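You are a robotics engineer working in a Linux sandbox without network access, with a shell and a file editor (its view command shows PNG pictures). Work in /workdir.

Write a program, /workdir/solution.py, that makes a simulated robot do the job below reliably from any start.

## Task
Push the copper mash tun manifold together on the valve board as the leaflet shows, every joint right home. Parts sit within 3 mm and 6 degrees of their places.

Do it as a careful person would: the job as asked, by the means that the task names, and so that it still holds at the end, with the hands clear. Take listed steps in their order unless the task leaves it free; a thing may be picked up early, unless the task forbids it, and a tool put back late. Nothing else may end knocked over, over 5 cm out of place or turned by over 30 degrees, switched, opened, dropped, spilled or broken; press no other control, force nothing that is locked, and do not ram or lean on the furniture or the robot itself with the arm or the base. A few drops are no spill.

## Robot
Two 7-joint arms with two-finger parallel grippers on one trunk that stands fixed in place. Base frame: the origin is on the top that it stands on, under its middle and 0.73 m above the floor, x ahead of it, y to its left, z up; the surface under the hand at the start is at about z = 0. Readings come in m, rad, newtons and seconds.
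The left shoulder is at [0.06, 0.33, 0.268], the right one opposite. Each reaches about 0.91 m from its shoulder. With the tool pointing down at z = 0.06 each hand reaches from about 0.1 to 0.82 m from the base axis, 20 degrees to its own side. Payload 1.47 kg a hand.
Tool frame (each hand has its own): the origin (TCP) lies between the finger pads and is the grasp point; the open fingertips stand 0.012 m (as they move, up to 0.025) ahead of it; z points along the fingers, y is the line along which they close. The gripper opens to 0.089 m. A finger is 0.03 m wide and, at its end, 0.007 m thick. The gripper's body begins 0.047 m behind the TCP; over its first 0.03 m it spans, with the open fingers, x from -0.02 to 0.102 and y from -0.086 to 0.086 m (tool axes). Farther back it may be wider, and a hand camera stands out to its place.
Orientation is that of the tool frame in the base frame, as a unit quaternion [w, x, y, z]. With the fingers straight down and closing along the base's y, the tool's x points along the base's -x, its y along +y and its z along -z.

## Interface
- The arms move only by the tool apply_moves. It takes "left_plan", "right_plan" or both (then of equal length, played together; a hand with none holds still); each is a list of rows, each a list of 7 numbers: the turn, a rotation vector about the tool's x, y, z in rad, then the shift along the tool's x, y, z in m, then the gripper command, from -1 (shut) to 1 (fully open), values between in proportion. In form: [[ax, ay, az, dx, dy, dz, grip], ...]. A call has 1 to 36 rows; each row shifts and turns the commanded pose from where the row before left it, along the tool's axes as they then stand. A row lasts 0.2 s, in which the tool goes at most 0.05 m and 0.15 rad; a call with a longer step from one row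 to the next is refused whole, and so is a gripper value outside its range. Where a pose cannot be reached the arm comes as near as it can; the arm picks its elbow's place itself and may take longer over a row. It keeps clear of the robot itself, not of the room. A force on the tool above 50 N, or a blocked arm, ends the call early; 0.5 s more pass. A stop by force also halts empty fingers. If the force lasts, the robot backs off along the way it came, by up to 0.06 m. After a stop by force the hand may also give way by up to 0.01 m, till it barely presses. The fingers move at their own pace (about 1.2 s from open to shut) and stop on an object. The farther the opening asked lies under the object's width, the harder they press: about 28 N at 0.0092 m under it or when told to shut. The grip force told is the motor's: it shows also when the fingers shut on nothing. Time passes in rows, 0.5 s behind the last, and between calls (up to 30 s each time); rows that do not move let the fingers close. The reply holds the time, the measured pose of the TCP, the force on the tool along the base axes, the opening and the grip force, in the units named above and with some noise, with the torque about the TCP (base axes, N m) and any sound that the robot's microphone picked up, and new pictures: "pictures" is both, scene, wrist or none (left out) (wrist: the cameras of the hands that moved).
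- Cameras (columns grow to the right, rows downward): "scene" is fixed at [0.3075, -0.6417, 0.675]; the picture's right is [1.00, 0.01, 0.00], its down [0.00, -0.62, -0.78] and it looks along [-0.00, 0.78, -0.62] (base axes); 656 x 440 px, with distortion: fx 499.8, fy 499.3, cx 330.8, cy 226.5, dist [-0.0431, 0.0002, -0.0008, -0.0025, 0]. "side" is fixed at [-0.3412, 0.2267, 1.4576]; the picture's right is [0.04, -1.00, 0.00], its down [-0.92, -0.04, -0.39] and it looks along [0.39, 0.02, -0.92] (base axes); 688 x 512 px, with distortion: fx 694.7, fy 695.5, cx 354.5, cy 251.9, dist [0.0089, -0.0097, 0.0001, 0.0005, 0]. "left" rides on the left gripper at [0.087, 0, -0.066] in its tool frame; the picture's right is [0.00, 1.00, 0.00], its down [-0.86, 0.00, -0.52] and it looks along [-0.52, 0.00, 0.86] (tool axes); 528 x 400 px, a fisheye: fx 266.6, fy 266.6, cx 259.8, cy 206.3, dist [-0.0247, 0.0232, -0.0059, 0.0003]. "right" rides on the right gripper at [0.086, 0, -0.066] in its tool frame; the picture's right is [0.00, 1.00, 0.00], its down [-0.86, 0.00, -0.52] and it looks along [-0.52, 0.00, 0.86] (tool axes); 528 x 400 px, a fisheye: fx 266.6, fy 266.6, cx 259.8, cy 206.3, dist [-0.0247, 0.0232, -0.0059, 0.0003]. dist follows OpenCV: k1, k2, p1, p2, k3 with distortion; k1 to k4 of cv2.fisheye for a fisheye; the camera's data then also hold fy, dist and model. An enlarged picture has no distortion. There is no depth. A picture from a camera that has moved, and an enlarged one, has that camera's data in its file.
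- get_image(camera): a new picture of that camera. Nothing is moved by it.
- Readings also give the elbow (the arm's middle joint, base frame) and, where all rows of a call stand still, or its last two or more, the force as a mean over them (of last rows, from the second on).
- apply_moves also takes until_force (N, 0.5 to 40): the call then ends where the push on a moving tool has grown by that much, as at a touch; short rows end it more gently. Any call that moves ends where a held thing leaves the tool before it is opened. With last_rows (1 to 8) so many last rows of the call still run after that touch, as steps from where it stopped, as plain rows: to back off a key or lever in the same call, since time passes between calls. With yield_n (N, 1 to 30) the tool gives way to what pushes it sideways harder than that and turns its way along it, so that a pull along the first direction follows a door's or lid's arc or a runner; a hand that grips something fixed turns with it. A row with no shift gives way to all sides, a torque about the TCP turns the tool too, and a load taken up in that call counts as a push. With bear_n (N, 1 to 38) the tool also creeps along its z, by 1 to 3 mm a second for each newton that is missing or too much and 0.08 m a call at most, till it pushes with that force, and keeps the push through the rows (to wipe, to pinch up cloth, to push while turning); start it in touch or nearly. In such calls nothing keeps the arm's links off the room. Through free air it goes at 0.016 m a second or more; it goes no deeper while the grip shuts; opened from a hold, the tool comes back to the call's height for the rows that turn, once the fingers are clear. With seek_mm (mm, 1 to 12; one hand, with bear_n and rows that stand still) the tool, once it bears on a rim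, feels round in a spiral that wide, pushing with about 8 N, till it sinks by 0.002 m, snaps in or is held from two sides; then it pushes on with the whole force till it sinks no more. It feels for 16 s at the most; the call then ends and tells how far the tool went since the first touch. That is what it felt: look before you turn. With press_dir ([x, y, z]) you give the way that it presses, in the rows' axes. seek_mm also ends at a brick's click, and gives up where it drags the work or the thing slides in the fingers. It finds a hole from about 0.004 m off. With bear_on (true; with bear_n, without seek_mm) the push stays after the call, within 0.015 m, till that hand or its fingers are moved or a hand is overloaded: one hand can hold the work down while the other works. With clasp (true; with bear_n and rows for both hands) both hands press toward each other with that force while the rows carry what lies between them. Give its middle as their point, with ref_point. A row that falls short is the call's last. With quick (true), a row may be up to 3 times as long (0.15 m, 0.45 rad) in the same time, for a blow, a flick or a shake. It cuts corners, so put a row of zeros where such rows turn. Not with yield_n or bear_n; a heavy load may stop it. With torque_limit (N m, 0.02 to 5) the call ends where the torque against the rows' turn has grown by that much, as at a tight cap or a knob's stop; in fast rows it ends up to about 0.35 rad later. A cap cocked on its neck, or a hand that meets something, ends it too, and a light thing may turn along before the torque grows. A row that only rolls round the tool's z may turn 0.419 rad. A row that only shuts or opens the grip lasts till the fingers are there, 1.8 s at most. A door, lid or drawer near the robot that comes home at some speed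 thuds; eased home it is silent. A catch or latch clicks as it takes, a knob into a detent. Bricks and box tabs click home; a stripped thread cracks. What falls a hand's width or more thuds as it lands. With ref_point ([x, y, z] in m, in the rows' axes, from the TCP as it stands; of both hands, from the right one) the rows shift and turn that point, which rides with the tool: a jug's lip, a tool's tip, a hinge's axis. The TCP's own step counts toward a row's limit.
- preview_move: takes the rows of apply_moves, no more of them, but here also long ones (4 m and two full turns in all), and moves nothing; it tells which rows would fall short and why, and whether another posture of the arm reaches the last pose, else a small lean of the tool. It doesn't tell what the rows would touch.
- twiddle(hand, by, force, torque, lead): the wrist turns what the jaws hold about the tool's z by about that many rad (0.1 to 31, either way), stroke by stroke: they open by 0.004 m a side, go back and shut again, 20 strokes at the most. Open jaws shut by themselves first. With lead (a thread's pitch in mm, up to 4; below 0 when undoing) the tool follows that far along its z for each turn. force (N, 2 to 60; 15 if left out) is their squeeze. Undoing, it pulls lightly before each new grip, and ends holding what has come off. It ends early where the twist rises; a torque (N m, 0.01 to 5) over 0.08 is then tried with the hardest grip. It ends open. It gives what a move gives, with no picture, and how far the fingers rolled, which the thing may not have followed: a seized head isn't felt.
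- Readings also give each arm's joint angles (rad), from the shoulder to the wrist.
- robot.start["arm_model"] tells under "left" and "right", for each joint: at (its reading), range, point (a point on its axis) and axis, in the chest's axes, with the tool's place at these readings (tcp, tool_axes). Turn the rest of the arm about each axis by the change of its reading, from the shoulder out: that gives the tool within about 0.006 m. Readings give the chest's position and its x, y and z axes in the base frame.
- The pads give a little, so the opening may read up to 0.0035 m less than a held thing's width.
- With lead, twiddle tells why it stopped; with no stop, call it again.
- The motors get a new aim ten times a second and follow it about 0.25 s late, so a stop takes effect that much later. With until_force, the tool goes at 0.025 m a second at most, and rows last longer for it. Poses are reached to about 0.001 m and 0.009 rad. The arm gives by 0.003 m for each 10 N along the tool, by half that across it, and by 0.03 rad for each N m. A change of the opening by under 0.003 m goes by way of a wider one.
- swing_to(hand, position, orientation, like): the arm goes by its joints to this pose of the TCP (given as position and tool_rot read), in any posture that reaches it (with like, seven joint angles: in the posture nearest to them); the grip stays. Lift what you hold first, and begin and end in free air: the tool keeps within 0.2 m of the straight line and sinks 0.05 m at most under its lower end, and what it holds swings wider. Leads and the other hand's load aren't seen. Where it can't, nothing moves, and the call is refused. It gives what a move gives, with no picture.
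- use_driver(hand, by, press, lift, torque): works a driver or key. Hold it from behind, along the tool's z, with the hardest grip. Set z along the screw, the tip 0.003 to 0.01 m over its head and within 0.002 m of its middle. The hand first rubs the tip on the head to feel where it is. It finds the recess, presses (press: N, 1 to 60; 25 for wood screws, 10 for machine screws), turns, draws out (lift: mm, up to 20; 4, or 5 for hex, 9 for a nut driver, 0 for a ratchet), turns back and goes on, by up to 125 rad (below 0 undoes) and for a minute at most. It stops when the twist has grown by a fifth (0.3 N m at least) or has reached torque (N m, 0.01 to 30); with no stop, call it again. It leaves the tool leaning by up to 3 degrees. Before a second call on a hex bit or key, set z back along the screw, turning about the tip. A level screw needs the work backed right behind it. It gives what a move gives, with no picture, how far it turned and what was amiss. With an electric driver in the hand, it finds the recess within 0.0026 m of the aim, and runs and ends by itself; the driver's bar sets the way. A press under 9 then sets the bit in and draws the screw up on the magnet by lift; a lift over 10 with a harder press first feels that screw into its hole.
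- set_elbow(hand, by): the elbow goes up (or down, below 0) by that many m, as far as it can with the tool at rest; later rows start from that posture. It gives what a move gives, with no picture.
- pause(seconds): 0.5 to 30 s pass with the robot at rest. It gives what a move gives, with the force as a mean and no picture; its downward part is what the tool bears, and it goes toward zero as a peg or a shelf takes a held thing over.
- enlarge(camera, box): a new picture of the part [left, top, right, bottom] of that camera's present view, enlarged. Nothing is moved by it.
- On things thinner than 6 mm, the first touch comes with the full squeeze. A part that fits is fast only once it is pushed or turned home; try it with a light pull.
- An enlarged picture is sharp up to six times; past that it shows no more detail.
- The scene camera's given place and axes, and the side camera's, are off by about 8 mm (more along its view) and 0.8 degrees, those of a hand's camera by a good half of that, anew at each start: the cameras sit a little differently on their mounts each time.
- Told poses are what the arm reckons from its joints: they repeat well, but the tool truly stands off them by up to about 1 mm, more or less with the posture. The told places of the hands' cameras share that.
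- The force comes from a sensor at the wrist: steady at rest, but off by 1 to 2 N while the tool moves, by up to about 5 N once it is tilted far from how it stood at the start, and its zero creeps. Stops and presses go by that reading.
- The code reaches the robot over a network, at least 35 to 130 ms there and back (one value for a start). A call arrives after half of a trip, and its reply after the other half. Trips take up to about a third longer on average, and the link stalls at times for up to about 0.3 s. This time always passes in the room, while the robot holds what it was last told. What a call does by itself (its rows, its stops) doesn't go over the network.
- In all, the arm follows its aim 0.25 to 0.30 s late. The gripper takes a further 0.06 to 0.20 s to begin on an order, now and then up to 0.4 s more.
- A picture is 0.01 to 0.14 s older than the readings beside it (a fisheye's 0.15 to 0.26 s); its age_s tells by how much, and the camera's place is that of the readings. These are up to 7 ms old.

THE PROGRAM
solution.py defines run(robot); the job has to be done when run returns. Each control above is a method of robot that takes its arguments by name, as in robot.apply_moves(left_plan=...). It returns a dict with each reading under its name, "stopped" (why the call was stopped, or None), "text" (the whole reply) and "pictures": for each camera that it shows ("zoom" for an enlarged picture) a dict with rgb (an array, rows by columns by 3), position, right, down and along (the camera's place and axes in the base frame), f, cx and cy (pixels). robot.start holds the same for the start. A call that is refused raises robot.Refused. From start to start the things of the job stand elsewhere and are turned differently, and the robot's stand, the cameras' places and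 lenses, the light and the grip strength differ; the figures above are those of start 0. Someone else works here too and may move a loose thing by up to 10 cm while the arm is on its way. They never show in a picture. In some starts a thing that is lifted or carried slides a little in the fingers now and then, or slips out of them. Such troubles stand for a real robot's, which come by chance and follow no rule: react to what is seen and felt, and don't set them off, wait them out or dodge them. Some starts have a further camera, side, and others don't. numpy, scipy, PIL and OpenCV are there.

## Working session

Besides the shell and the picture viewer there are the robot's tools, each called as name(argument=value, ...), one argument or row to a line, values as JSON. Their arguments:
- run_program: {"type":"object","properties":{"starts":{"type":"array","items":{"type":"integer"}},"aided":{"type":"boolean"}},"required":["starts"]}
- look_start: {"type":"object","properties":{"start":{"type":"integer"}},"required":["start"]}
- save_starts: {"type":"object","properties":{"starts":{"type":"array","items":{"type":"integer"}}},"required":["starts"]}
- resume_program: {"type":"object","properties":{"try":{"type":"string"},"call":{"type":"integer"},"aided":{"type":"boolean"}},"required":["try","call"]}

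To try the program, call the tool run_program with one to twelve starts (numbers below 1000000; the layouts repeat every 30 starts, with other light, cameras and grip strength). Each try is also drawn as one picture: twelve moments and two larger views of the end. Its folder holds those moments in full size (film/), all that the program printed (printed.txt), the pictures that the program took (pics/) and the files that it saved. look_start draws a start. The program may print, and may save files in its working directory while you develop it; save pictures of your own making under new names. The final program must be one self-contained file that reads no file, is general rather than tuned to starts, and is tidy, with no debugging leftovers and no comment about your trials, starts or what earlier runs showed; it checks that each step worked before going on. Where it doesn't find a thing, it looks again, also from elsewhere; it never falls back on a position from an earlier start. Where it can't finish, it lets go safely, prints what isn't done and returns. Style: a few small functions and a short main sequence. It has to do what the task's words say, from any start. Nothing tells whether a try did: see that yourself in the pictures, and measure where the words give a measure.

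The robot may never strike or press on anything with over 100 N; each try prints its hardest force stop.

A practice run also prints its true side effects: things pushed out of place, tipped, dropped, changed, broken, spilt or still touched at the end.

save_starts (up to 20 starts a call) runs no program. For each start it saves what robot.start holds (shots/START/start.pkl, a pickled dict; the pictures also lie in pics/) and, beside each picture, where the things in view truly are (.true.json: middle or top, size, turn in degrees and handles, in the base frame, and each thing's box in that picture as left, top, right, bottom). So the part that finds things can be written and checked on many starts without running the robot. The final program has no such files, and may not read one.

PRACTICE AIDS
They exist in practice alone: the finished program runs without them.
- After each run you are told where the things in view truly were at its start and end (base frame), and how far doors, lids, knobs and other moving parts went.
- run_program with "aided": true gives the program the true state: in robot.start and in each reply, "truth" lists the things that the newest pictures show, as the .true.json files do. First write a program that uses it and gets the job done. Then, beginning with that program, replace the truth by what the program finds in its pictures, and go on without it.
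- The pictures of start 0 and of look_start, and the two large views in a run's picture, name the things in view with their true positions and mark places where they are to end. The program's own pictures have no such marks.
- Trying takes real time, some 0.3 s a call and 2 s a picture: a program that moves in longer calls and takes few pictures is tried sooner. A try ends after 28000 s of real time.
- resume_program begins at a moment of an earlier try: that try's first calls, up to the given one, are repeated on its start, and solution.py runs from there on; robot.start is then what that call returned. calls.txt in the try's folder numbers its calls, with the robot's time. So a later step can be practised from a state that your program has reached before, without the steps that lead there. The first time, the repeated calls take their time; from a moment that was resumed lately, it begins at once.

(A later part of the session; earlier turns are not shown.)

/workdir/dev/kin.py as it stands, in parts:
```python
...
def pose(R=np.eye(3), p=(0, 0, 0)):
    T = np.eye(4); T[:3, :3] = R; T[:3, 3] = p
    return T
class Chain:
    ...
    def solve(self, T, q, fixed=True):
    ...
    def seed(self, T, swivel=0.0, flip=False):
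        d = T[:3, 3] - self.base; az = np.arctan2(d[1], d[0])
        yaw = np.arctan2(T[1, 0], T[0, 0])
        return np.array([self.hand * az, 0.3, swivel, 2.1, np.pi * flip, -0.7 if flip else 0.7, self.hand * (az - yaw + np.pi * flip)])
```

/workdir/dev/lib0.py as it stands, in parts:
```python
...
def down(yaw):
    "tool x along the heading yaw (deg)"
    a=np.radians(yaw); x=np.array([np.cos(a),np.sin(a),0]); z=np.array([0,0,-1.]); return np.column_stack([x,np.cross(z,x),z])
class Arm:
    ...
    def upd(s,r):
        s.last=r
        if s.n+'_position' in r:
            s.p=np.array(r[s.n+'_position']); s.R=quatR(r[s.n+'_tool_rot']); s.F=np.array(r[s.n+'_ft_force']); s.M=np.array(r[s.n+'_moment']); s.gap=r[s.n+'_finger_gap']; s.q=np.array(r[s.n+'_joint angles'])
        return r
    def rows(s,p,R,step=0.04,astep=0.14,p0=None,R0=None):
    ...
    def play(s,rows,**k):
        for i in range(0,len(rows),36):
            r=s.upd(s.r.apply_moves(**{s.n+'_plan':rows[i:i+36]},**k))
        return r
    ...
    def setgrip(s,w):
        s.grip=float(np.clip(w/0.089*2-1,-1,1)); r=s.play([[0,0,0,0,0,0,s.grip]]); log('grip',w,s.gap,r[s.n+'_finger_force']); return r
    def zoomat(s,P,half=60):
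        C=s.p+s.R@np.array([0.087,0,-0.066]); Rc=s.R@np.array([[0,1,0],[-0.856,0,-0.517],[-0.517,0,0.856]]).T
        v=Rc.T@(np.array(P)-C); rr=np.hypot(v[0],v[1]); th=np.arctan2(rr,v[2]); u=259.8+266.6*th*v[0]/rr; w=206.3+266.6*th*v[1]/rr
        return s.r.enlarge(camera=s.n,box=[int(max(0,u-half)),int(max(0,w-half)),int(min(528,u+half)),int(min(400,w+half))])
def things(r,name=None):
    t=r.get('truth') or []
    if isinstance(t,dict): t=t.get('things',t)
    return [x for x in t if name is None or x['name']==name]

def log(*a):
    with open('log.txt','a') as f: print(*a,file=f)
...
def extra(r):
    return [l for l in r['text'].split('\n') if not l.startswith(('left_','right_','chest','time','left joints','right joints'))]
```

```bash
cd /workdir; cat dev/e9.py; cat dev/mont.py; cat dev/sh.sh; cat shots/5/pics/000_side.true.json 2>/dev/null | head -c 3000; ls shots/5/pics
```

```text
np.set_printoptions(precision=4,suppress=True,linewidth=150)
import pickle
YR=(0.04,0.46); S=[]
def quat(R):
    x,y,z,w=Rot.from_matrix(R).as_quat(); return [w,x,y,z]
def swing(A,p,R):
    T=pose(R,p); best=None
    for sw in (0,0.5,-0.5,1,-1):
        q=A.c.solve(T,A.c.seed(T,sw))
        if q is not None and (q>A.c.low+0.15).all() and (q<A.c.high-[0.15,0.15,0.15,0.05,0.15,0.15,0.3]).all(): best=q; break
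    k={} if best is None else dict(like=best.tolist())
    try: A.upd(A.r.swing_to(hand=A.n,position=list(map(float,p)),orientation=quat(R),**k))
    except A.r.Refused as e:
        log('refused',e,best)
        m=(A.p+p)/2; d=m[:2]-A.c.base[:2]; m[:2]=A.c.base[:2]+d/np.linalg.norm(d)*0.4; m[2]=0.2
        A.upd(A.r.swing_to(hand=A.n,position=list(map(float,m)),orientation=quat(R)))
        A.upd(A.r.swing_to(hand=A.n,position=list(map(float,p)),orientation=quat(R),**k))
    A.cp=np.array(p,float); A.cR=R; log('swing',np.round((A.p-p)*1e3,1),A.q.round(2))
def snap(A,tag,P=None,half=80):
    r=A.r.get_image(camera=A.n) if P is None else A.zoomat(P,half)
    S.append(dict(tag=tag,hand=A.n,p=A.p.copy(),R=A.R.copy(),gap=A.gap,pic=list(r['pictures'].values())[0],truth=things(r))); pickle.dump(S,open('S.pkl','wb')); return r
def near(r,name,p):
    return min(things(r,name),key=lambda t:np.linalg.norm(np.array(t['centre'])[:2]-p[:2]))
def show(r):
    b=things(r,'valve board')[0]; o=np.array(b['centre'])+[0.0798,0.0548,0]
    log('   STATE board',b['centre'][:2],b['yaw'],[(t['name'][:8],np.round([(o[1]-t['centre'][1])*1e3,(t['centre'][0]-o[0])*1e3,t['centre'][2]*1e3]).astype(int).tolist(),t['yaw'],t['tilt']) for t in things(r) if t['name']!='valve board' and abs(t['centre'][0]-b['centre'][0])<0.11 and abs(t['centre'][1]-b['centre'][1])<0.2])
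def pick(L,name,c,yaw,off,w):
    R=down(yaw); c=np.array(c,float); rad=0.011 if 'pipe' in name else 0.0135
    p=c+R@off; p[2]=c[2]-rad+0.0275
    swing(L,p+[0,0,0.10],R); snap(L,'hover '+name,c,110 if 'dri' in name else 50); L.setgrip(w); L.go(p+[0,0,0.02]); L.go(p); L.setgrip(0); L.go(p+[0,0,0.1])
    return p[2]-c[2]
def insert(L,name,P,yaw,dz,F=3.5,depth=0.022,pre=0.024):
    R=down(yaw); P=np.array(P,float); u=R[:,0]; P[2]=0.0312+dz
    swing(L,P-u*pre+[0,0,0.08],R); r=snap(L,'over '+name); snap(L,'overz '+name,L.p+u*0.03-[0,0,0.03],110)
    r=snap(L,'held '+name,L.p+u*0.02-[0,0,0.014],90); log('  held',near(r,name,L.p),L.p)
    L.go(P-u*pre+[0,0,0.01]); L.go(P-u*pre); snap(L,'pre '+name,P+u*0.015-[0,0,dz],90)
    r=L.go(P+u*(depth-0.016),step=0.002,until_force=F); log('  moved',(L.p-P)@u*1e3,L.F,L.M)
    r=snap(L,'in '+name,P+u*0.015-[0,0,dz],90); show(r)
    L.setgrip(L.gap+0.012); L.go(L.cp+[0,0,0.07]); r=snap(L,'after '+name); show(r); snap(L,'afterz '+name,P-[0,0,dz],70)
    return r
def origin(r):
    return np.array(things(r,'valve board')[0]['centre'])*[1,1,0]+[0.0798,0.0548,0]
def run(robot):
    L=Arm(robot,'left'); R=Arm(robot,'right'); L.c=Chain(robot.start['arm_model']['left'],np.array(robot.start['chest position']))
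    R.go([0.3,-0.45,0.35],down(180))
    O=np.array([0.4118,0.3088,0])
    tees=[([0.345,-0.01,0.0227],-25),([0.544,-0.131,0.0137],63),([0.14,-0.172,0.0137],-123)]
    shorts=[([0.165,-0.048,0.011],-45),([0.098,-0.07,0.011],0),([0.131,0.154,0.011],102)]
    for k in range(3):
        c,y=tees[k]; dz=pick(L,'copper tee',c,y+180,np.zeros(3),0.058)
        r=insert(L,'copper tee',O+[-0.00875,-0.075*k,0],90,dz); 
        c,y=shorts[k]; dz=pick(L,'short pipe',c,y,np.array([-0.012,0,0]),0.036)
        r=insert(L,'short pipe',O+[0,-0.075*k-0.0375-0.012,0],90,dz)
    dz=pick(L,'copper elbow',[0.444,-0.168,0.0227],141+180,np.array([0.0,0,0]),0.058)
    r=insert(L,'copper elbow',O+[-0.00875,-0.225+0.00875,0],90,dz)
import sys,cv2,numpy as np,glob
# usage: mont.py out cols size files...
out=sys.argv[1]; cols=int(sys.argv[2]); S=int(sys.argv[3]); fs=sys.argv[4:]
ims=[]
for f in fs:
    i=cv2.imread(f); k=S/max(i.shape[:2]); i=cv2.resize(i,None,fx=k,fy=k,interpolation=cv2.INTER_AREA if k<1 else cv2.INTER_CUBIC)
    ims.append((f,i))
H=max(i.shape[0] for f,i in ims); W=max(i.shape[1] for f,i in ims)
rows=(len(ims)+cols-1)//cols
M=np.zeros((rows*H,cols*W,3),np.uint8)
for n,(f,i) in enumerate(ims):
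    y,x=n//cols*H,n%cols*W; M[y:y+i.shape[0],x:x+i.shape[1]]=i
    cv2.putText(M,f.split('/')[-1][:-4],(x+3,y+14),0,0.45,(0,255,255),1)
cv2.imwrite(out,M)
d=$(ls -d /workdir/runs/* | tail -1); sed 's/stop None//; s/deg \[[^]]*\]//; s/  */ /g' $d/log.txt | cut -c1-${1:-200} | tr '\n' '~' | sed 's/~ M/ M/g' | tr '~' '\n'
{"time_s": 0.0, "things": [{"name": "valve board", "centre": [0.332, 0.254, 0.028], "size": [0.39, 0.224, 0.057], "yaw": -90.0, "tilt": 0, "foot_top_z": [0.0, 0.057], "box": [228, 152, 419, 323]}, {"name": "drilled pipe", "centre": [0.232, 0.673, 0.02], "size": [0.022, 0.15, 0.022], "yaw": -47.0, "tilt": 11, "foot_top_z": [0.007, 0.033], "box": [151, 368, 227, 392]}, {"name": "stop end", "centre": [0.354, 0.597, 0.023], "size": [0.027, 0.022, 0.027], "yaw": -62.0, "tilt": 0, "foot_top_z": [0.009, 0.036], "box": [182, 304, 198, 319]}, {"name": "drilled pipe", "centre": [0.14, 0.501, 0.011], "size": [0.022, 0.15, 0.022], "yaw": -141.0, "tilt": 149, "foot_top_z": [-0.004, 0.026], "box": [270, 332, 301, 405]}, {"name": "stop end", "centre": [0.562, 0.669, 0.014], "size": [0.027, 0.022, 0.027], "yaw": 165.0, "tilt": 0, "foot_top_z": [0.0, 0.027], "box": [106, 250, 120, 264]}, {"name": "drilled pipe", "centre": [0.388, 0.553, 0.02], "size": [0.022, 0.15, 0.022], "yaw": -90.0, "tilt": 4, "foot_top_z": [0.008, 0.032], "box": [178, 258, 223, 319]}, {"name": "stop end", "centre": [0.274, 0.778, 0.014], "size": [0.027, 0.022, 0.027], "yaw": -54.0, "tilt": 0, "foot_top_z": [0.0, 0.027], "box": [126, 386, 142, 402]}, {"name": "drilled pipe", "centre": [0.388, 0.501, 0.02], "size": [0.022, 0.15, 0.022], "yaw": -90.0, "tilt": 4, "foot_top_z": [0.008, 0.032], "box": [200, 248, 244, 305]}, {"name": "stop end", "centre": [0.517, 0.502, 0.014], "size": [0.027, 0.022, 0.027],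 "yaw": -68.0, "tilt": 0, "foot_top_z": [0.0, 0.027], "box": [183, 226, 198, 239]}, {"name": "copper tee", "centre": [0.345, -0.01, 0.023], "size": [0.062, 0.045, 0.027], "yaw": -25.0, "tilt": 0, "foot_top_z": [0.009, 0.036], "box": [408, 151, 432, 180]}, {"name": "short pipe", "centre": [0.098, -0.07, 0.011], "size": [0.046, 0.022, 0.022], "yaw": -180.0, "tilt": 0, "foot_top_z": [0.0, 0.022], "box": [500, 222, 521, 240]}, {"name": "copper tee", "centre": [0.14, -0.172, 0.014], "size": [0.062, 0.045, 0.027], "yaw": -123.0, "tilt": 0, "foot_top_z": [0.0, 0.027], "box": [517, 184, 547, 206]}, {"name": "short pipe", "centre": [0.165, -0.048, 0.011], "size": [0.046, 0.022, 0.022], "yaw": -45.0, "tilt": 0, "foot_top_z": [0.0, 0.022], "box": [481, 205, 489, 219]}, {"name": "copper tee", "centre": [0.544, -0.131, 0.014], "size": [0.062, 0.045, 0.027], "yaw": 63.0, "tilt": 0, "foot_top_z": [0.0, 0.027], "box": [396, 72, 423, 94]}, {"name": "short pipe", "centre": [0.131, 0.154, 0.011], "size": [0.046, 0.022, 0.022], "yaw": 102.0, "tilt": 0, "foot_top_z": [0.0, 0.022]}, {"name": "copper elbow", "centre": [0.444, -0.168, 0.023], "size": [0.045, 0.045, 0.027], "yaw": 141.0, "tilt": 0, "foot_top_z": [0.009, 0.036], "box": [437, 91, 456, 110]}]}000_left.json
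000_left.png
000_left.true.json
000_right.json
000_right.png
000_right.true.json
000_scene.json
000_scene.png
000_scene.true.json
000_side.json
000_side.png
000_side.true.json
```

View /workdir/start0/pics/000_scene.png

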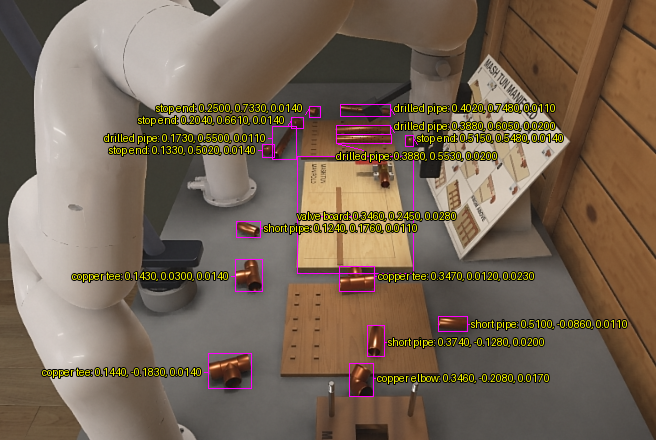

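```bash
cd /workdir; ls runs/012_start5 runs/012_start5/pics | head -100; cat runs/012_start5/calls.txt | head -70 | cut -c1-150; sh dev/sh.sh 220 | head -80
```

```text
runs/012_start5:
S.pkl
calls.txt
film
film.png
log.txt
pics
printed.txt
solution.py

runs/012_start5/pics:
000_left.json
000_left.png
000_right.json
000_right.png
000_scene.json
000_scene.png
000_side.json
000_side.png
004_zoom.json
004_zoom.png
013_left.json
013_left.png
014_zoom.json
014_zoom.png
015_zoom.json
015_zoom.png
018_zoom.json
018_zoom.png
020_zoom.json
020_zoom.png
024_left.json
024_left.png
025_zoom.json
025_zoom.png
027_zoom.json
027_zoom.png
036_left.json
036_left.png
037_zoom.json
037_zoom.png
038_zoom.json
038_zoom.png
041_zoom.json
041_zoom.png
044_zoom.json
044_zoom.png
047_left.json
047_left.png
048_zoom.json
048_zoom.png
051_zoom.json
051_zoom.png
060_left.json
060_left.png
061_zoom.json
061_zoom.png
062_zoom.json
062_zoom.png
065_zoom.json
065_zoom.png
068_zoom.json
068_zoom.png
071_left.json
071_left.png
072_zoom.json
072_zoom.png
074_zoom.json
074_zoom.png
083_left.json
083_left.png
084_zoom.json
084_zoom.png
085_zoom.json
085_zoom.png
088_zoom.json
088_zoom.png
091_zoom.json
091_zoom.png
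094_left.json
094_left.png
095_zoom.json
095_zoom.png
098_zoom.json
098_zoom.png
106_left.json
106_left.png
107_zoom.json
107_zoom.png
108_zoom.json
108_zoom.png
112_zoom.json
112_zoom.png
114_zoom.json
114_zoom.png
117_left.json
117_left.png
119_zoom.json
119_zoom.png
121_zoom.json
1 4.0 s apply_moves
2 10.5 s swing_to
3 10.6 s enlarge
4 12.0 s apply_moves
5 13.2 s apply_moves
6 13.9 s apply_moves
7 15.8 s apply_moves
8 17.2 s apply_moves
9 22.9 s swing_to
10 22.9 s get_image
11 23.0 s enlarge
12 23.1 s enlarge
13 24.2 s apply_moves
14 25.0 s apply_moves
15 25.1 s enlarge
16 27.2 s apply_moves
17 27.2 s enlarge
18 28.4 s apply_moves
19 29.4 s apply_moves
20 29.5 s get_image
21 29.6 s enlarge
22 31.6 s swing_to
23 31.7 s enlarge
24 32.9 s apply_moves
25 33.9 s apply_moves
26 34.7 s apply_moves
27 36.0 s apply_moves
28 37.2 s apply_moves
29 39.5 s swing_to
30 39.5 s get_image
31 39.6 s enlarge
32 39.7 s enlarge
33 40.7 s apply_moves
34 41.5 s apply_moves
35 41.5 s enlarge
36 45.4 s apply_moves
37 45.5 s enlarge
38 47.0 s apply_moves
39 48.1 s apply_moves
40 48.2 s get_image
41 48.3 s enlarge
42 52.4 s swing_to
43 52.7 s enlarge
44 54.5 s apply_moves
45 55.6 s apply_moves
46 56.5 s apply_moves
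47 58.5 s apply_moves
48 59.8 s apply_moves
49 64.1 s swing_to
50 64.2 s get_image
51 64.2 s enlarge
52 64.3 s enlarge
53 65.3 s apply_moves
54 66.1 s apply_moves
55 66.2 s enlarge
56 69.8 s apply_moves
57 69.9 s enlarge
58 71.1 s apply_moves
59 72.0 s apply_moves
60 72.1 s get_image
61 72.2 s enlarge
62 74.4 s swing_to
63 74.5 s enlarge
64 75.7 s apply_moves
65 76.7 s apply_moves
66 77.4 s apply_moves
67 78.8 s apply_moves
68 80.2 s apply_moves
69 82.3 s swing_to
70 82.4 s get_image
right go [ 0.3 -0.45 0.35] err mm [0.2 0.9 0.2] F [ 0. -0.1 -0.1] t 4.0
swing [ 0.2 0.3 -0. ] [ 0.79 0.04 0.08 2.28 -0. 0.83 -2.7 ]
grip 0.058 0.0581 0.1
left go [ 0.345 -0.01 0.0567] err mm [ 0.5 0. -0.2] F [-0.1 0. 0.2] t 13.2
left go [ 0.345 -0.01 0.0367] err mm [ 0.3 -0.1 0.1] F [-0.2 0. 0.2] t 13.9
grip 0 0.0445 22.3
left go [ 0.345 -0.01 0.1367] err mm [-0.5 0.1 0.3] F [-0.1 -0.1 -0.7] t 17.2
swing [-0.2 0.2 -0.1] [ 0.13 -0.26 0. 2.63 0. 0.77 1.7 ]
 held {'name': 'copper tee', 'centre': [0.403, 0.285, 0.111], 'size': [0.062, 0.045, 0.027], 'yaw': -90.0, 'tilt': 0, 'foot_top_z': [0.098, 0.125]} [0.4029 0.285 0.1251]
left go [0.403 0.2848 0.0552] err mm [-0.8 0.1 -0.5] F [-0.2 0.1 -0.9] t 24.2
left go [0.403 0.2848 0.0452] err mm [ 0. -0.2 -0.1] F [-0.1 0.2 -0.4] t 25.0
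left go [0.403 0.3148 0.0452] err mm [ 0.2 -20.2 -0.5] F [ 0.9 0.4 -1. ] stop stopped in row 8 (left hand): the force on the tool changed by as much as was asked; the commanded pose now lies on the row's line, as far alo
 moved -14.200000000000045 [ 0.9 0.4 -1. ] [-0.03 0.02 -0.01]
 STATE board [0.332, 0.254] -90.0 [('copper t', [14, -9, 31], -90.0, 0)]
grip 0.056499999999999995 0.0561 0.0
left go [0.4033 0.2946 0.1147] err mm [-0.8 -0.1 0.9] F [-0.2 0.2 -0.1] t 29.4
 STATE board [0.332, 0.254] -90.0 [('copper t', [15, -9, 31], -90.0, 0)]
swing [-0.5 -0.6 -0.4] [ 1.27 -0.14 0.04 2.51 0. 0.77 0.53]
grip 0.036 0.036 0.0
left go [ 0.1565 -0.0395 0.0475] err mm [-0.4 0.4 -0.2] F [-0.2 0.8 -0.7] t 33.9
left go [ 0.1565 -0.0395 0.0275] err mm [-0.5 0.2 -0.4] F [-0.2 0.2 0.2] t 34.7
grip 0 0.0 18.4
left go [ 0.1565 -0.0395 0.1275] err mm [-0.1 0.7 -0.6] F [0.2 0.5 0.1] t 37.2
swing [ 0. 0.3 -0.3] [ 0.26 -0.2 0. 2.57 -0. 0.77 1.84]
 held {'name': 'short pipe', 'centre': [0.131, 0.154, 0.011], 'size': [0.046, 0.022, 0.022], 'yaw': 102.0, 'tilt': 0, 'foot_top_z': [0.0, 0.022]} [0.4118 0.2356 0.1274]
left go [0.4118 0.2353 0.0577] err mm [0.4 0.3 0.5] F [-0.6 0. 0.4] t 40.7
left go [0.4118 0.2353 0.0477] err mm [0.2 0.4 0.2] F [-0.2 0. 0. ] t 41.5
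left go [0.4118 0.2653 0.0477] err mm [-0.4 -2.6 -0.4] F [-0.3 -0.6 0.4] stop stopped in row 15 (left hand): the force on the tool changed by as much as was asked; the commanded pose now lies on the row's line, as far al
 moved 3.3999999999999586 [-0.3 -0.6 0.4] [ 0.01 -0.01 0.01]
 STATE board [0.332, 0.254] -90.0 [('copper t', [0, -8, 31], -90.0, 0)]
grip 0.012 0.0119 0.0
left go [0.4114 0.2627 0.1173] err mm [-0.1 0.3 0.4] F [-0.3 0.1 0.1] t 48.1
 STATE board [0.332, 0.254] -90.0 [('copper t', [0, -8, 31], -90.0, 0)]
swing [-0.7 -0.1 -0.3] [ 0.75 0.8 0.02 1.17 -0.02 1.18 -1.27]
grip 0.058 0.0575 0.0
left go [ 0.544 -0.131 0.0477] err mm [-0.1 -0.2 0.5] F [-0.4 0.2 -0.4] t 55.6
left go [ 0.544 -0.131 0.0277] err mm [ 0.2 -0.1 -0. ] F [-0.5 0.3 -0.2] t 56.5
grip 0 0.0445 22.9
left go [ 0.544 -0.131 0.1277] err mm [-0.6 0. 0.3] F [-0.4 0. -0.3] t 59.8
swing [-0.4 0.4 0. ] [ 0.37 -0.2 -0.03 2.57 -0.01 0.76 1.91]
 held {'name': 'copper tee', 'centre': [0.403, 0.21, 0.111], 'size': [0.062, 0.045, 0.027], 'yaw': -90.0, 'tilt': 0, 'foot_top_z': [0.097, 0.125]} [0.4027 0.2102 0.1252]
left go [0.403 0.2098 0.0552] err mm [-0.4 0.4 -0.1] F [ 0. 0.1 -0.6] t 65.3
left go [0.403 0.2098 0.0452] err mm [ 0.1 0.2 -0.2] F [-0.4 0.3 -0.4] t 66.1
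left go [0.403 0.2398 0.0452] err mm [ 0.2 0.2 -0.3] F [0. 0.8 0.2] t 69.8
 moved 6.199999999999983 [0. 0.8 0.2] [-0.12 -0.01 0.01]
 STATE board [0.332, 0.254] -90.0 [('copper t', [0, -8, 31], -90.0, 0), ('copper t', [68, -9, 31], -90.0, 0)]
grip 0.056499999999999995 0.0561 0.0
left go [0.4033 0.24 0.1149] err mm [-0.2 -0.3 0.8] F [ 0. 0.3 -0.1] t 72.0
 STATE board [0.332, 0.254] -90.0 [('copper t', [0, -8, 31], -90.0, 0), ('copper t', [69, -9, 31], -90.0, 0)]
swing [-1. -0.4 0.2] [ 1.51 -0.08 -0. 2.44 -0. 0.78 1.51]
grip 0.036 0.036 0.0
left go [ 0.086 -0.07 0.0475] err mm [ 0.5 -0.2 0.4] F [-0.2 0.3 0.1] t 76.7
left go [ 0.086 -0.07 0.0275] err mm [-0.1 -0.5 -0.3] F [ 0. 0. -0.2] t 77.4
grip 0 0.0218 23.3
left go [ 0.086 -0.07 0.1275] err mm [-0.1 0.6 -0.3] F [-0.4 -0.1 -0.2] t 80.2
swing [ 0.4 0.5 -0.1] [ 0.45 -0.11 -0. 2.48 -0. 0.78 2.02]
 held {'name': 'short pipe', 'centre': [0.412, 0.172, 0.112], 'size': [0.046, 0.022, 0.022], 'yaw': -90.0, 'tilt': 0, 'foot_top_z': [0.1, 0.123]} [0.4122 0.1608 0.1276]
left go [0.4118 0.1603 0.0577] err mm [ 0.2 -0.3 0.1] F [-0.1 0. -0.3] t 83.6
left go [0.4118 0.1603 0.0477] err mm [ 0.1 -0. -0.1] F [-0.2 0.3 0.1] t 84.4
left go [0.4118 0.1903 0.0477] err mm [ 0.2 0.6 -0.6] F [-0.2 -0.1 -0.4] t 88.0
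 moved 6.599999999999967 [-0.2 -0.1 -0.4] [ 0. -0.04 0.01]
 STATE board [0.332, 0.254] -90.0 [('copper t', [0, -8, 31], -90.0, 0), ('short pi', [106, 0, 31], -90.0, 0), ('copper t', [62, -9, 31], -89.0, 0)]
grip 0.0338 0.0343 0.1
left go [0.412 0.1909 0.1171] err mm [-1. -0.4 0.1] F [-0.1 0. -0.2] t 90.3
 STATE board [0.332, 0.254] -90.0 [('copper t', [0, -8, 31], -90.0, 0), ('short pi', [108, 0, 29], -90.0, 5), ('copper t', [63, -9, 31], -90.0, 0)]
swing [ 1.3 0.1 -0.1] [ 1.38 0.25 0.03 2.03 -0.01 0.86 2.42]
grip 0.058 0.0585 0.0
left go [ 0.14 -0.172 0.0477] err mm [ 0.4 -0.1 -0.1] F [0. 0.1 0. ] t 96.5
left go [ 0.14 -0.172 0.0277] err mm [0.3 0.2 0.1] F [-0.2 0.1 0.2] t 97.3
grip 0 0.0445 22.9
left go [ 0.14 -0.172 0.1277] err mm [-0.1 0.2 -0.5] F [-0.3 0. -0.7] t 100.4
swing [ 0.5 -1.1 -0.3] [ 0.54 -0.09 -0.02 2.46 -0. 0.77 2.09]
 held {'name': 'copper tee', 'centre': [0.404, 0.134, 0.111], 'size': [0.062, 0.045, 0.027], 'yaw': -90.0, 'tilt': 0, 'foot_top_z': [0.097, 0.124]} [0.4035 0.1337 0.1249]
left go [0.403 0.1348 0.0552] err mm [-0.5 -1.3 0.1] F [-0.2 0.3 -0.5] t 104.1
left go [0.403 0.1348 0.0452] err mm [-0. -0.3 -0.2] F [-0.3 0. -0.9] t 105.7
left go [0.403 0.1648 0.0452] err mm [ 0.3 -9.3 0.3] F [-0.7 -0.9 -1. ] stop stopped in row 13 (left hand): the force on the tool changed by as much as was asked; the commanded pose now lies on the row's line, as far alo
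 moved -3.300000000000025 [-0.7 -0.9 -1. ] [-0.04 -0.1 0.01]
 STATE board [0.332, 0.254] -90.0 [('copper t', [0, -8, 31], -90.0, 0), ('short pi', [100, 0, 30], -89.0, 12), ('copper t', [153, -8, 31], -90.0, 0), ('copper t', [62, -9, 31], -90.0, 0)]
grip 0.056499999999999995 0.0561 0.1
left go [0.4034 0.1555 0.1155] err mm [-0.7 0.4 -0.1] F [0. 0. 0.] t 111.2
```

```bash
cd /workdir; cat > dev/lib1.py <<'EOF'
np.set_printoptions(precision=4,suppress=True,linewidth=150)
import pickle
S=[]
def quat(R):
    x,y,z,w=Rot.from_matrix(R).as_quat(); return [w,x,y,z]
def mk(robot,n):
    A=Arm(robot,n); st=robot.start if 'arm_model' in robot.start else pickle.load(open('/workdir/shots/5/start.pkl','rb'))
    A.c=Chain(st['arm_model'][n],np.array(st['chest position'])); 
    if A.last[n+'_finger_force']>5: A.grip=-1.0
    else: A.grip=float(np.clip(A.gap/0.089*2-1,-1,1))
    return A
def swing(A,p,R):
    T=pose(R,p); best=None
    for sw in (0,0.5,-0.5,1,-1):
        q=A.c.solve(T,A.c.seed(T,sw))
        if q is not None and (q>A.c.low+0.15).all() and (q<A.c.high-[0.15,0.15,0.15,0.05,0.15,0.15,0.3]).all(): best=q; break
    k={} if best is None else dict(like=best.tolist())
    try: A.upd(A.r.swing_to(hand=A.n,position=list(map(float,p)),orientation=quat(R),**k))
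    except A.r.Refused as e:
        log('refused',e,best)
        m=(A.p+p)/2; d=m[:2]-A.c.base[:2]; m[:2]=A.c.base[:2]+d/np.linalg.norm(d)*0.4; m[2]=0.2
        A.upd(A.r.swing_to(hand=A.n,position=list(map(float,m)),orientation=quat(R)))
        A.upd(A.r.swing_to(hand=A.n,position=list(map(float,p)),orientation=quat(R),**k))
    A.cp=np.array(p,float); A.cR=R
def snap(A,tag,P=None,half=80):
    r=A.r.get_image(camera=A.n) if P is None else A.zoomat(P,half)
    S.append(dict(tag=tag,hand=A.n,p=A.p.copy(),R=A.R.copy(),gap=A.gap,pic=list(r['pictures'].values())[0],truth=things(r))); pickle.dump(S,open('S.pkl','wb')); return r
def near(r,name,p):
    return min(things(r,name),key=lambda t:np.linalg.norm(np.array(t['centre'])[:2]-np.array(p)[:2]))
def show(r):
    b=things(r,'valve board')[0]; o=np.array(b['centre'])+[0.0798,0.0548,0]
    log('   STATE board',b['centre'][:2],b['yaw'],[(t['name'][:8],np.round([(o[1]-t['centre'][1])*1e3,(t['centre'][0]-o[0])*1e3,t['centre'][2]*1e3]).astype(int).tolist(),t['yaw'],t['tilt']) for t in things(r) if t['name']!='valve board' and abs(t['centre'][0]-b['centre'][0])<0.11 and abs(t['centre'][1]-b['centre'][1])<0.2])
def origin(r):
    return np.array(things(r,'valve board')[0]['centre'])*[1,1,0]+[0.0798,0.0548,0]
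def quiet(A,p,R=None,step=0.04,**k):
    R=A.cR if R is None else R
    r=A.play(A.rows(p,R,step),**k)
    if r['stopped']: 
        d=np.array(p)-A.cp; d/=np.linalg.norm(d); A.cp=A.cp+d*((A.p-A.cp)@d)
    else: A.cp=np.array(p,float)
    A.cR=R; return r
def pick(L,name,c,dyaw,off,w):
    c=np.array(c,float); rad=0.011 if 'pipe' in name else 0.0135
    swing(L,c+[0,0,0.15],down(np.degrees(np.arctan2(*(c[:2]-L.c.base[:2])[::-1]))+180))
    for _ in range(3):
        t=near(snap(L,'look '+name),name,c); c=np.array(t['centre']); R=down(t['yaw']+dyaw)
        p=c+R@off; p[2]=c[2]-rad+0.0275
        swing(L,p+[0,0,0.07],R); L.setgrip(w); t=near(snap(L,'hover '+name),name,c)
        if np.linalg.norm(c-t['centre'])<0.003: break
    quiet(L,p+[0,0,0.02]); quiet(L,p); L.setgrip(0); quiet(L,p+[0,0,0.1])
    return p[2]-c[2]
def probe(L,P,u,pre,deep,F=3.0,step=0.0006):
    "P: TCP at home; from pre before home to deep before home"
    quiet(L,P-u*pre,step=0.004); r=quiet(L,P-u*deep,step=step,until_force=F)
    s=(L.p-P); log('  probe',np.round(P*1e3,1),'err',np.round(s*1e3,1),'stop' if r['stopped'] else 'free',L.F,L.M)
    quiet(L,L.cp-u*(pre+(L.cp-P)@u),step=0.004)
    return not r['stopped'], s
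EOF
cat > dev/e10.py <<'EOF'
def scan(L,P,u,axis,vals):
    ok=[]
    for v in vals:
        good,s=probe(L,P+np.array(axis)*v*1e-3,u,0.0185,0.010)
        if good: ok.append(v)
    log('OK',axis,ok); return P+np.array(axis)*(np.mean(ok) if ok else 0)*1e-3
def run(robot):
    L=mk(robot,'left'); R=mk(robot,'right')
    quiet(R,[0.3,-0.45,0.35],down(180)); u=np.array([0,1.,0])
    O=np.array([0.4118,0.3088,0.0312])
    dz=pick(L,'copper tee',[0.345,-0.01,0.0227],180,np.zeros(3),0.058)
    P=O+[-0.00875,0,dz]; swing(L,P-u*0.022+[0,0,0.06],down(90)); quiet(L,P-u*0.022+[0,0,0.008]); 
    r=quiet(L,P-u*0.022-[0,0,0.005],step=0.0005,until_force=2); log('board touch',L.p,P); quiet(L,P-u*0.022)
    P=scan(L,P,u,[1,0,0],[0,0.7,-0.7,1.4,-1.4,2.1,-2.1]); P=scan(L,P,u,[0,0,1],[-1.4,-0.7,0.7,1.4,2.1])
    quiet(L,P-u*0.0185,step=0.004); r=quiet(L,P+u*0.004,step=0.001,until_force=3); log('home',(L.p-P)*1e3,L.F)
    L.setgrip(0.056); quiet(L,L.cp+[0,0,0.07]); r=snap(L,'after'); show(r); O[1]=origin(r)[1]; O[0]=P[0]+0.00875; O[2]=P[2]-dz
    dz=pick(L,'short pipe',[0.098,-0.07,0.011],180,np.array([-0.012,0,0]),0.036)
    P=O+[0,-0.0375-0.012,dz]; swing(L,P-u*0.022+[0,0,0.06],down(90)); quiet(L,P-u*0.022+[0,0,0.008]); quiet(L,P-u*0.022)
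    P=scan(L,P,u,[1,0,0],[0,1,-1,2,-2,3,-3]); P=scan(L,P,u,[0,0,1],[-2,-1,1,2,3])
    quiet(L,P-u*0.0185,step=0.004); r=quiet(L,P+u*0.004,step=0.001,until_force=3); log('home',(L.p-P)*1e3,L.F)
    L.setgrip(0.034); quiet(L,L.cp+[0,0,0.07]); r=snap(L,'after'); show(r); snap(L,'afterz',O+[0,-0.04,0],50); O[1]=origin(r)[1]
    dz=pick(L,'copper tee',[0.544,-0.131,0.0137],180,np.zeros(3),0.058)
    P=O+[-0.00875,-0.075,dz]; swing(L,P-u*0.022+[0,0,0.06],down(90)); quiet(L,P-u*0.022+[0,0,0.008]); 
    r=quiet(L,P-u*0.022-[0,0,0.005],step=0.0005,until_force=2); log('board touch',L.p,P); quiet(L,P-u*0.022)
    P=scan(L,P,u,[0,0,1],[-1.4,-0.7,0,0.7,1.4]); show(snap(L,'x')); P=scan(L,P,u,[1,0,0],[1,-1,2,-2,3,-3])
    show(snap(L,'x'))
EOF
(echo import cv2; cat dev/lib0.py dev/kin.py dev/lib1.py dev/e10.py) > solution.py
```

```text
(no output)
```

run_program(
  starts=[5],
  aided=true,
)

```text
start 5: the program ran to its end; ended at 255 s after 157 calls; force stops 0; side effects: manifold tee2 is still touched; picture: runs/013_start5/film.png
truly, at the start (base frame, m): valve board middle [0.332, 0.254, 0.028], turned -90.0 degrees; drilled pipe middle [0.232, 0.673, 0.02], turned -47.0 degrees; stop end middle [0.354, 0.597, 0.023], turned -62.0 degrees; drilled pipe middle [0.14, 0.501, 0.011], turned -141.0 degrees; stop end middle [0.562, 0.669, 0.014], turned 165.0 degrees; drilled pipe middle [0.388, 0.553, 0.02], turned -90.0 degrees; stop end middle [0.274, 0.778, 0.014], turned -54.0 degrees; drilled pipe middle [0.388, 0.501, 0.02], turned -90.0 degrees; stop end middle [0.517, 0.502, 0.014], turned -68.0 degrees; copper tee middle [0.345, -0.01, 0.023], turned -25.0 degrees; short pipe middle [0.098, -0.07, 0.011], turned -180.0 degrees; copper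 tee middle [0.14, -0.172, 0.014], turned -123.0 degrees; short pipe middle [0.165, -0.048, 0.011], turned -45.0 degrees; copper tee middle [0.544, -0.131, 0.014], turned 63.0 degrees; short pipe middle [0.131, 0.154, 0.011], turned 102.0 degrees; copper elbow middle [0.444, -0.168, 0.023], turned 141.0 degrees
truly, at the end (base frame, m): valve board middle [0.332, 0.254, 0.028], turned -90.0 degrees; drilled pipe middle [0.232, 0.673, 0.02], turned -47.0 degrees; stop end middle [0.354, 0.597, 0.023], turned -62.0 degrees; drilled pipe middle [0.14, 0.501, 0.011], turned -141.0 degrees; stop end middle [0.562, 0.669, 0.014], turned 165.0 degrees; drilled pipe middle [0.388, 0.553, 0.02], turned -90.0 degrees; stop end middle [0.274, 0.778, 0.014], turned -54.0 degrees; drilled pipe middle [0.388, 0.501, 0.02], turned -90.0 degrees; stop end middle [0.517, 0.502, 0.014], turned -68.0 degrees; copper tee middle [0.404, 0.309, 0.031], turned -90.0 degrees; short pipe middle [0.413, 0.267, 0.04], turned 107.0 degrees; copper tee middle [0.14, -0.172, 0.014], turned -123.0 degrees; short pipe middle [0.165, -0.048, 0.011], turned -45.0 degrees; copper tee middle [0.401, 0.217, 0.031], turned -90.0 degrees; short pipe middle [0.131, 0.154, 0.011], turned 102.0 degrees; copper elbow middle [0.444, -0.168, 0.023], turned 141.0 degrees
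```

```bash
cd /workdir; sh dev/sh.sh 260
```

```text
grip 0.058 0.0581 0.0
grip 0 0.0445 23.1
board touch [0.4033 0.2871 0.0447] [0.4031 0.3088 0.0452]
 probe [403. 308.8 45.2] err [ 0.2 -13.8 -0.2] stop [ 1.3 0.7 -0.8] [-0.02 -0.04 -0.03]
 probe [403.8 308.8 45.2] err [ 0.5 -9.4 -0.3] free [-1.2 -0.1 -0.5] [-0.04 -0.02 0.03]
 probe [402.4 308.8 45.2] err [ 0.3 -14.6 -0.1] stop [ 0.7 -0.1 -0.6] [ 0. 0.01 -0.02]
 probe [404.5 308.8 45.2] err [ -0.6 -12.3 -0.4] stop [-0.9 0. -0.5] [0.04 0. 0.03]
 probe [401.7 308.8 45.2] err [ 0.5 -15.4 0. ] stop [ 0.8 -0.3 -0.6] [ 0.01 -0.02 -0.03]
 probe [405.2 308.8 45.2] err [ -0.1 -15.6 -0.6] stop [-0.6 0.3 -0.3] [-0.05 0.03 0.03]
 probe [401. 308.8 45.2] err [ 1.4 -15.3 0. ] stop [ 1.1 -0.3 -0.3] [ 0.01 -0.02 -0.03]
OK [1, 0, 0] [0.7]
 probe [403.8 308.8 43.8] err [ -0.1 -14. 0.6] stop [-0.2 0.7 0.5] [-0.04 -0.01 0.02]
 probe [403.8 308.8 44.5] err [-0.1 -9.6 0.1] free [0.2 0.3 0. ] [-0.01 0. 0.01]
 probe [403.8 308.8 45.9] err [ -0. -14.2 -0.6] stop [-0.3 0.5 -0.8] [-0.07 -0.03 0.01]
 probe [403.8 308.8 46.6] err [ 0. -15. -0.9] stop [ 0.3 0.2 -0.8] [-0.09 0.01 0. ]
 probe [403.8 308.8 47.3] err [ -0. -16.9 0.1] stop [-0.2 -0.7 -0.4] [ 0. -0.06 -0.01]
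OK [0, 0, 1] [-0.7]
home [ 0.25 -13.8 0.1 ] [-0.5 0.5 0.2]
grip 0.056 0.0561 0.0
 STATE board [0.332, 0.254] -90.0 [('copper t', [14, -8, 31], -90.0, 0)]
grip 0.036 0.036 0.0
grip 0 0.0218 23.7
 probe [412.5 259.3 47. ] err [ 0.5 -15. 0.6] stop [ 0. 0.3 -0.3] [-0.05 0. 0.01]
 probe [413.5 259.3 47. ] err [ 0. -13.9 0. ] stop [-0.5 -0.3 -0.3] [-0.04 -0.08 0.01]
 probe [411.5 259.3 47. ] err [ 0.1 -13.9 0.2] stop [-0.1 -0.3 -0.1] [-0.05 -0.02 0.01]
 probe [414.5 259.3 47. ] err [ 0.3 -12.4 1.2] stop [ 0.1 -0.6 0.2] [0.01 0.03 0.01]
 probe [410.5 259.3 47. ] err [ 0.4 -13.7 -0.2] stop [-0.3 0. -0.3] [-0.1 -0.01 0.02]
 probe [415.5 259.3 47. ] err [ -0.1 -14.1 -0.1] stop [-0.4 -0.4 -0.1] [-0.05 -0.05 0.01]
 probe [409.5 259.3 47. ] err [ 0.3 -13.9 -0.1] stop [-0.1 -0.4 -0.4] [-0.04 0.01 0.02]
OK [1, 0, 0] []
 probe [412.5 259.3 45. ] err [ -0.1 -14.4 -0.2] stop [-0.1 -0.5 -0.6] [-0.04 -0.02 0.01]
 probe [412.5 259.3 46. ] err [ 0.2 -13.8 0.7] stop [-0.5 -0.3 -0.1] [-0.06 -0.08 0.01]
 probe [412.5 259.3 48. ] err [ 0.3 -11. 1.1] stop [-0.5 -0.4 0.3] [ 0.02 -0.05 0.02]
 probe [412.5 259.3 49. ] err [ 0.5 -10.1 0.8] free [-0.6 -1.3 0.6] [-0.02 -0.04 0.02]
 probe [412.5 259.3 50. ] err [ 0.5 -9.4 0.4] free [ 0.1 -0.5 0.4] [-0.08 0.01 0.01]
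OK [0, 0, 1] [2, 3]
home [ 0.6 -8.8 1.3] [-0.1 0.2 1.3]
grip 0.034 0.0343 0.1
 STATE board [0.332, 0.254] -90.0 [('copper t', [0, -9, 31], -90.0, 0), ('short pi', [51, 1, 40], -90.0, 44)]
grip 0.058 0.0585 0.1
grip 0 0.0445 23.4
board touch [0.4038 0.2115 0.0446] [0.4037 0.2338 0.0445]
 probe [403.8 233.8 43.1] err [ 0. -10.6 1.4] stop [-0.4 1. 0.4] [-0.11 -0.08 0.02]
 probe [403.8 233.8 43.8] err [ 0.4 -14.6 0.6] stop [-0.2 0.9 -0.3] [-0.1 -0.07 0.02]
 probe [403.8 233.8 44.5] err [ 0.3 -9.3 0.1] free [ 0.2 0.6 -0.3] [-0.12 -0.02 0.03]
 probe [403.8 233.8 45.2] err [-0. -9.2 -0.3] free [ 0. -0.4 -1.2] [-0.09 -0.01 0.01]
 probe [403.8 233.8 45.9] err [ 0.6 -9. -0.3] free [-0.4 -0.9 -0.8] [-0.11 -0.05 0.02]
OK [0, 0, 1] [0, 0.7, 1.4]
 STATE board [0.332, 0.254] -90.0 [('copper t', [0, -9, 31], -90.0, 0), ('short pi', [42, 0, 40], 89.0, 90), ('copper t', [92, -8, 32], -90.0, 0)]
 probe [404.8 233.8 45.2] err [-0. -9. -0.5] stop [ 0.1 -0.3 -1.1] [-0.11 -0.01 0.01]
 probe [402.8 233.8 45.2] err [ 0.5 -9.3 0.3] free [ 0. 0.6 -1. ] [-0.1 0. 0.02]
 probe [405.8 233.8 45.2] err [ 0.3 -9.6 -0.7] free [-0.1 0.5 -0.8] [-0.09 -0.03 0.02]
 probe [401.8 233.8 45.2] err [-0. -9. -0.4] free [-0.5 -1.7 -1.6] [-0.11 -0.03 0.01]
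 probe [406.8 233.8 45.2] err [ 0.4 -8.9 -0.3] stop [-0.6 -0.6 -0.8] [-0.06 -0.07 0.02]
 probe [400.8 233.8 45.2] err [ -0. -10.3 0.1] free [-0.2 0.5 -0.9] [-0.09 -0.04 0.02]
OK [1, 0, 0] [-1, 2, -2, -3]
 STATE board [0.332, 0.254] -90.0 [('copper t', [0, -8, 31], -90.0, 0), ('short pi', [42, 1, 40], 107.0, 90), ('copper t', [92, -11, 31], -90.0, 0)]
```

```bash
cd /workdir; cat > dev/e11.py <<'EOF'
def wig(L,P,u,off,rad,F,n=18,per=6,back=True,zs=1.0):
    Q=P+np.array([off[0],0,off[1]])*1e-3
    quiet(L,Q-u*0.0175,step=0.004); t0=L.last['time']
    k=np.arange(n+1); r=rad*1e-3*np.minimum(1,np.minimum(k/2,(n-k)/2)); y=r*np.sin(2*np.pi*k/per); z=zs*r*np.cos(2*np.pi*k/per)
    rows=[[0,0,0,0,float(a),float(b),L.grip] for a,b in zip(np.diff(y),np.diff(z))]
    r=L.play(rows,bear_n=F,press_dir=[1,0,0]); s=L.p-P
    log('  wig',off,rad,F,'err',np.round(s*1e3,1),L.F,L.M,round(r['time']-t0,1),r['stopped'],extra(r)[:1] if off==(0,0) else '')
    L.cp=Q+u*((L.p-Q)@u)
    if back:
        L.play([[0,0,0,0,0,0,L.grip]]); 
        quiet(L,Q-u*0.021,step=0.004); e=L.p-L.cp; log('     back',np.round(e*1e3,1)); 
        if np.abs(e).max()>0.0012: L.cp=L.p.copy()
def run(robot):
    L=mk(robot,'left'); R=mk(robot,'right')
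    quiet(R,[0.3,-0.45,0.35],down(180)); u=np.array([0,1.,0])
    O=np.array([0.4127,0.3088,0.0308])
    dz=pick(L,'copper tee',[0.345,-0.01,0.0227],180,np.zeros(3),0.058)
    P=O+[-0.00875,0,dz]; swing(L,P-u*0.022+[0,0,0.06],down(90)); quiet(L,P-u*0.022+[0,0,0.008]); quiet(L,P-u*0.022)
    for rad,F in ((0,3.5),(1.0,3.5),(1.0,2.5)):
        for off in [(0,0),(1.2,0),(-1.2,0),(0,1.2),(1.8,0.5),(-1.8,0.5)]: wig(L,P,u,off,rad,F)
        r=snap(L,'x'); show(r); P[1]=origin(r)[1]
    wig(L,P,u,(0,0),1.0,3.5,back=False)
    L.setgrip(0.056); quiet(L,L.cp+[0,0,0.07]); r=snap(L,'after'); show(r); O[1]=origin(r)[1]
    dz=pick(L,'short pipe',[0.098,-0.07,0.011],180,np.array([-0.012,0,0]),0.036)
    P=O+[0,-0.0375-0.012,dz]; swing(L,P-u*0.022+[0,0,0.06],down(90)); quiet(L,P-u*0.022+[0,0,0.008]); quiet(L,P-u*0.022)
    for off in [(0,0),(1.2,0),(-1.2,0),(0,1.2),(0,-1.2),(1.8,0.5),(-1.8,0.5)]: wig(L,P,u,off,1.0,3.5); show(snap(L,'x'))
    wig(L,P,u,(0,0),1.0,3.5,back=False)
    L.setgrip(0.034); quiet(L,L.cp+[0,0,0.07]); r=snap(L,'after'); show(r); snap(L,'afterz',O+[0,-0.04,0],50); O[1]=origin(r)[1]
    dz=pick(L,'copper tee',[0.544,-0.131,0.0137],180,np.zeros(3),0.058)
    P=O+[-0.00875,-0.075,dz]; swing(L,P-u*0.022+[0,0,0.06],down(90)); quiet(L,P-u*0.022+[0,0,0.008]); quiet(L,P-u*0.022); snap(L,'pre',O+[0,-0.052,0],50)
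    for off in [(0,0),(1.2,0),(-1.2,0),(0,1.2),(0,0)]: wig(L,P,u,off,1.0,3.5); show(snap(L,'x'))
EOF
(echo import cv2; cat dev/lib0.py dev/kin.py dev/lib1.py dev/e11.py) > solution.py
```

```text
(no output)
```

run_program(
  starts=[5],
  aided=true,
)

```text
start 5: the program ran to its end; ended at 295 s after 184 calls; force stops 0; side effects: manifold tee2 is still touched; picture: runs/014_start5/film.png
truly, at the start (base frame, m): valve board middle [0.332, 0.254, 0.028], turned -90.0 degrees; drilled pipe middle [0.232, 0.673, 0.02], turned -47.0 degrees; stop end middle [0.354, 0.597, 0.023], turned -62.0 degrees; drilled pipe middle [0.14, 0.501, 0.011], turned -141.0 degrees; stop end middle [0.562, 0.669, 0.014], turned 165.0 degrees; drilled pipe middle [0.388, 0.553, 0.02], turned -90.0 degrees; stop end middle [0.274, 0.778, 0.014], turned -54.0 degrees; drilled pipe middle [0.388, 0.501, 0.02], turned -90.0 degrees; stop end middle [0.517, 0.502, 0.014], turned -68.0 degrees; copper tee middle [0.345, -0.01, 0.023], turned -25.0 degrees; short pipe middle [0.098, -0.07, 0.011], turned -180.0 degrees; copper tee middle [0.14, -0.172, 0.014], turned -123.0 degrees; short pipe middle [0.165, -0.048, 0.011], turned -45.0 degrees; copper tee middle [0.544, -0.131, 0.014], turned 63.0 degrees; short pipe middle [0.131, 0.154, 0.011], turned 102.0 degrees; copper elbow middle [0.444, -0.168, 0.023], turned 141.0 degrees
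truly, at the end (base frame, m): valve board middle [0.331, 0.256, 0.028], turned -90.0 degrees; drilled pipe middle [0.232, 0.673, 0.02], turned -47.0 degrees; stop end middle [0.354, 0.597, 0.023], turned -62.0 degrees; drilled pipe middle [0.14, 0.501, 0.011], turned -141.0 degrees; stop end middle [0.562, 0.669, 0.014], turned 165.0 degrees; drilled pipe middle [0.388, 0.553, 0.02], turned -90.0 degrees; stop end middle [0.274, 0.778, 0.014], turned -54.0 degrees; drilled pipe middle [0.388, 0.501, 0.02], turned -90.0 degrees; stop end middle [0.517, 0.502, 0.014], turned -68.0 degrees; copper tee middle [0.402, 0.312, 0.031], turned -90.0 degrees; short pipe middle [0.41, 0.275, 0.03], turned -92.0 degrees; copper tee middle [0.14, -0.172, 0.014], turned -123.0 degrees; short pipe middle [0.165, -0.048, 0.011], turned -45.0 degrees; copper tee middle [0.404, 0.217, 0.031], turned -90.0 degrees; short pipe middle [0.131, 0.154, 0.011], turned 102.0 degrees; copper elbow middle [0.444, -0.168, 0.023], turned 141.0 degrees
```

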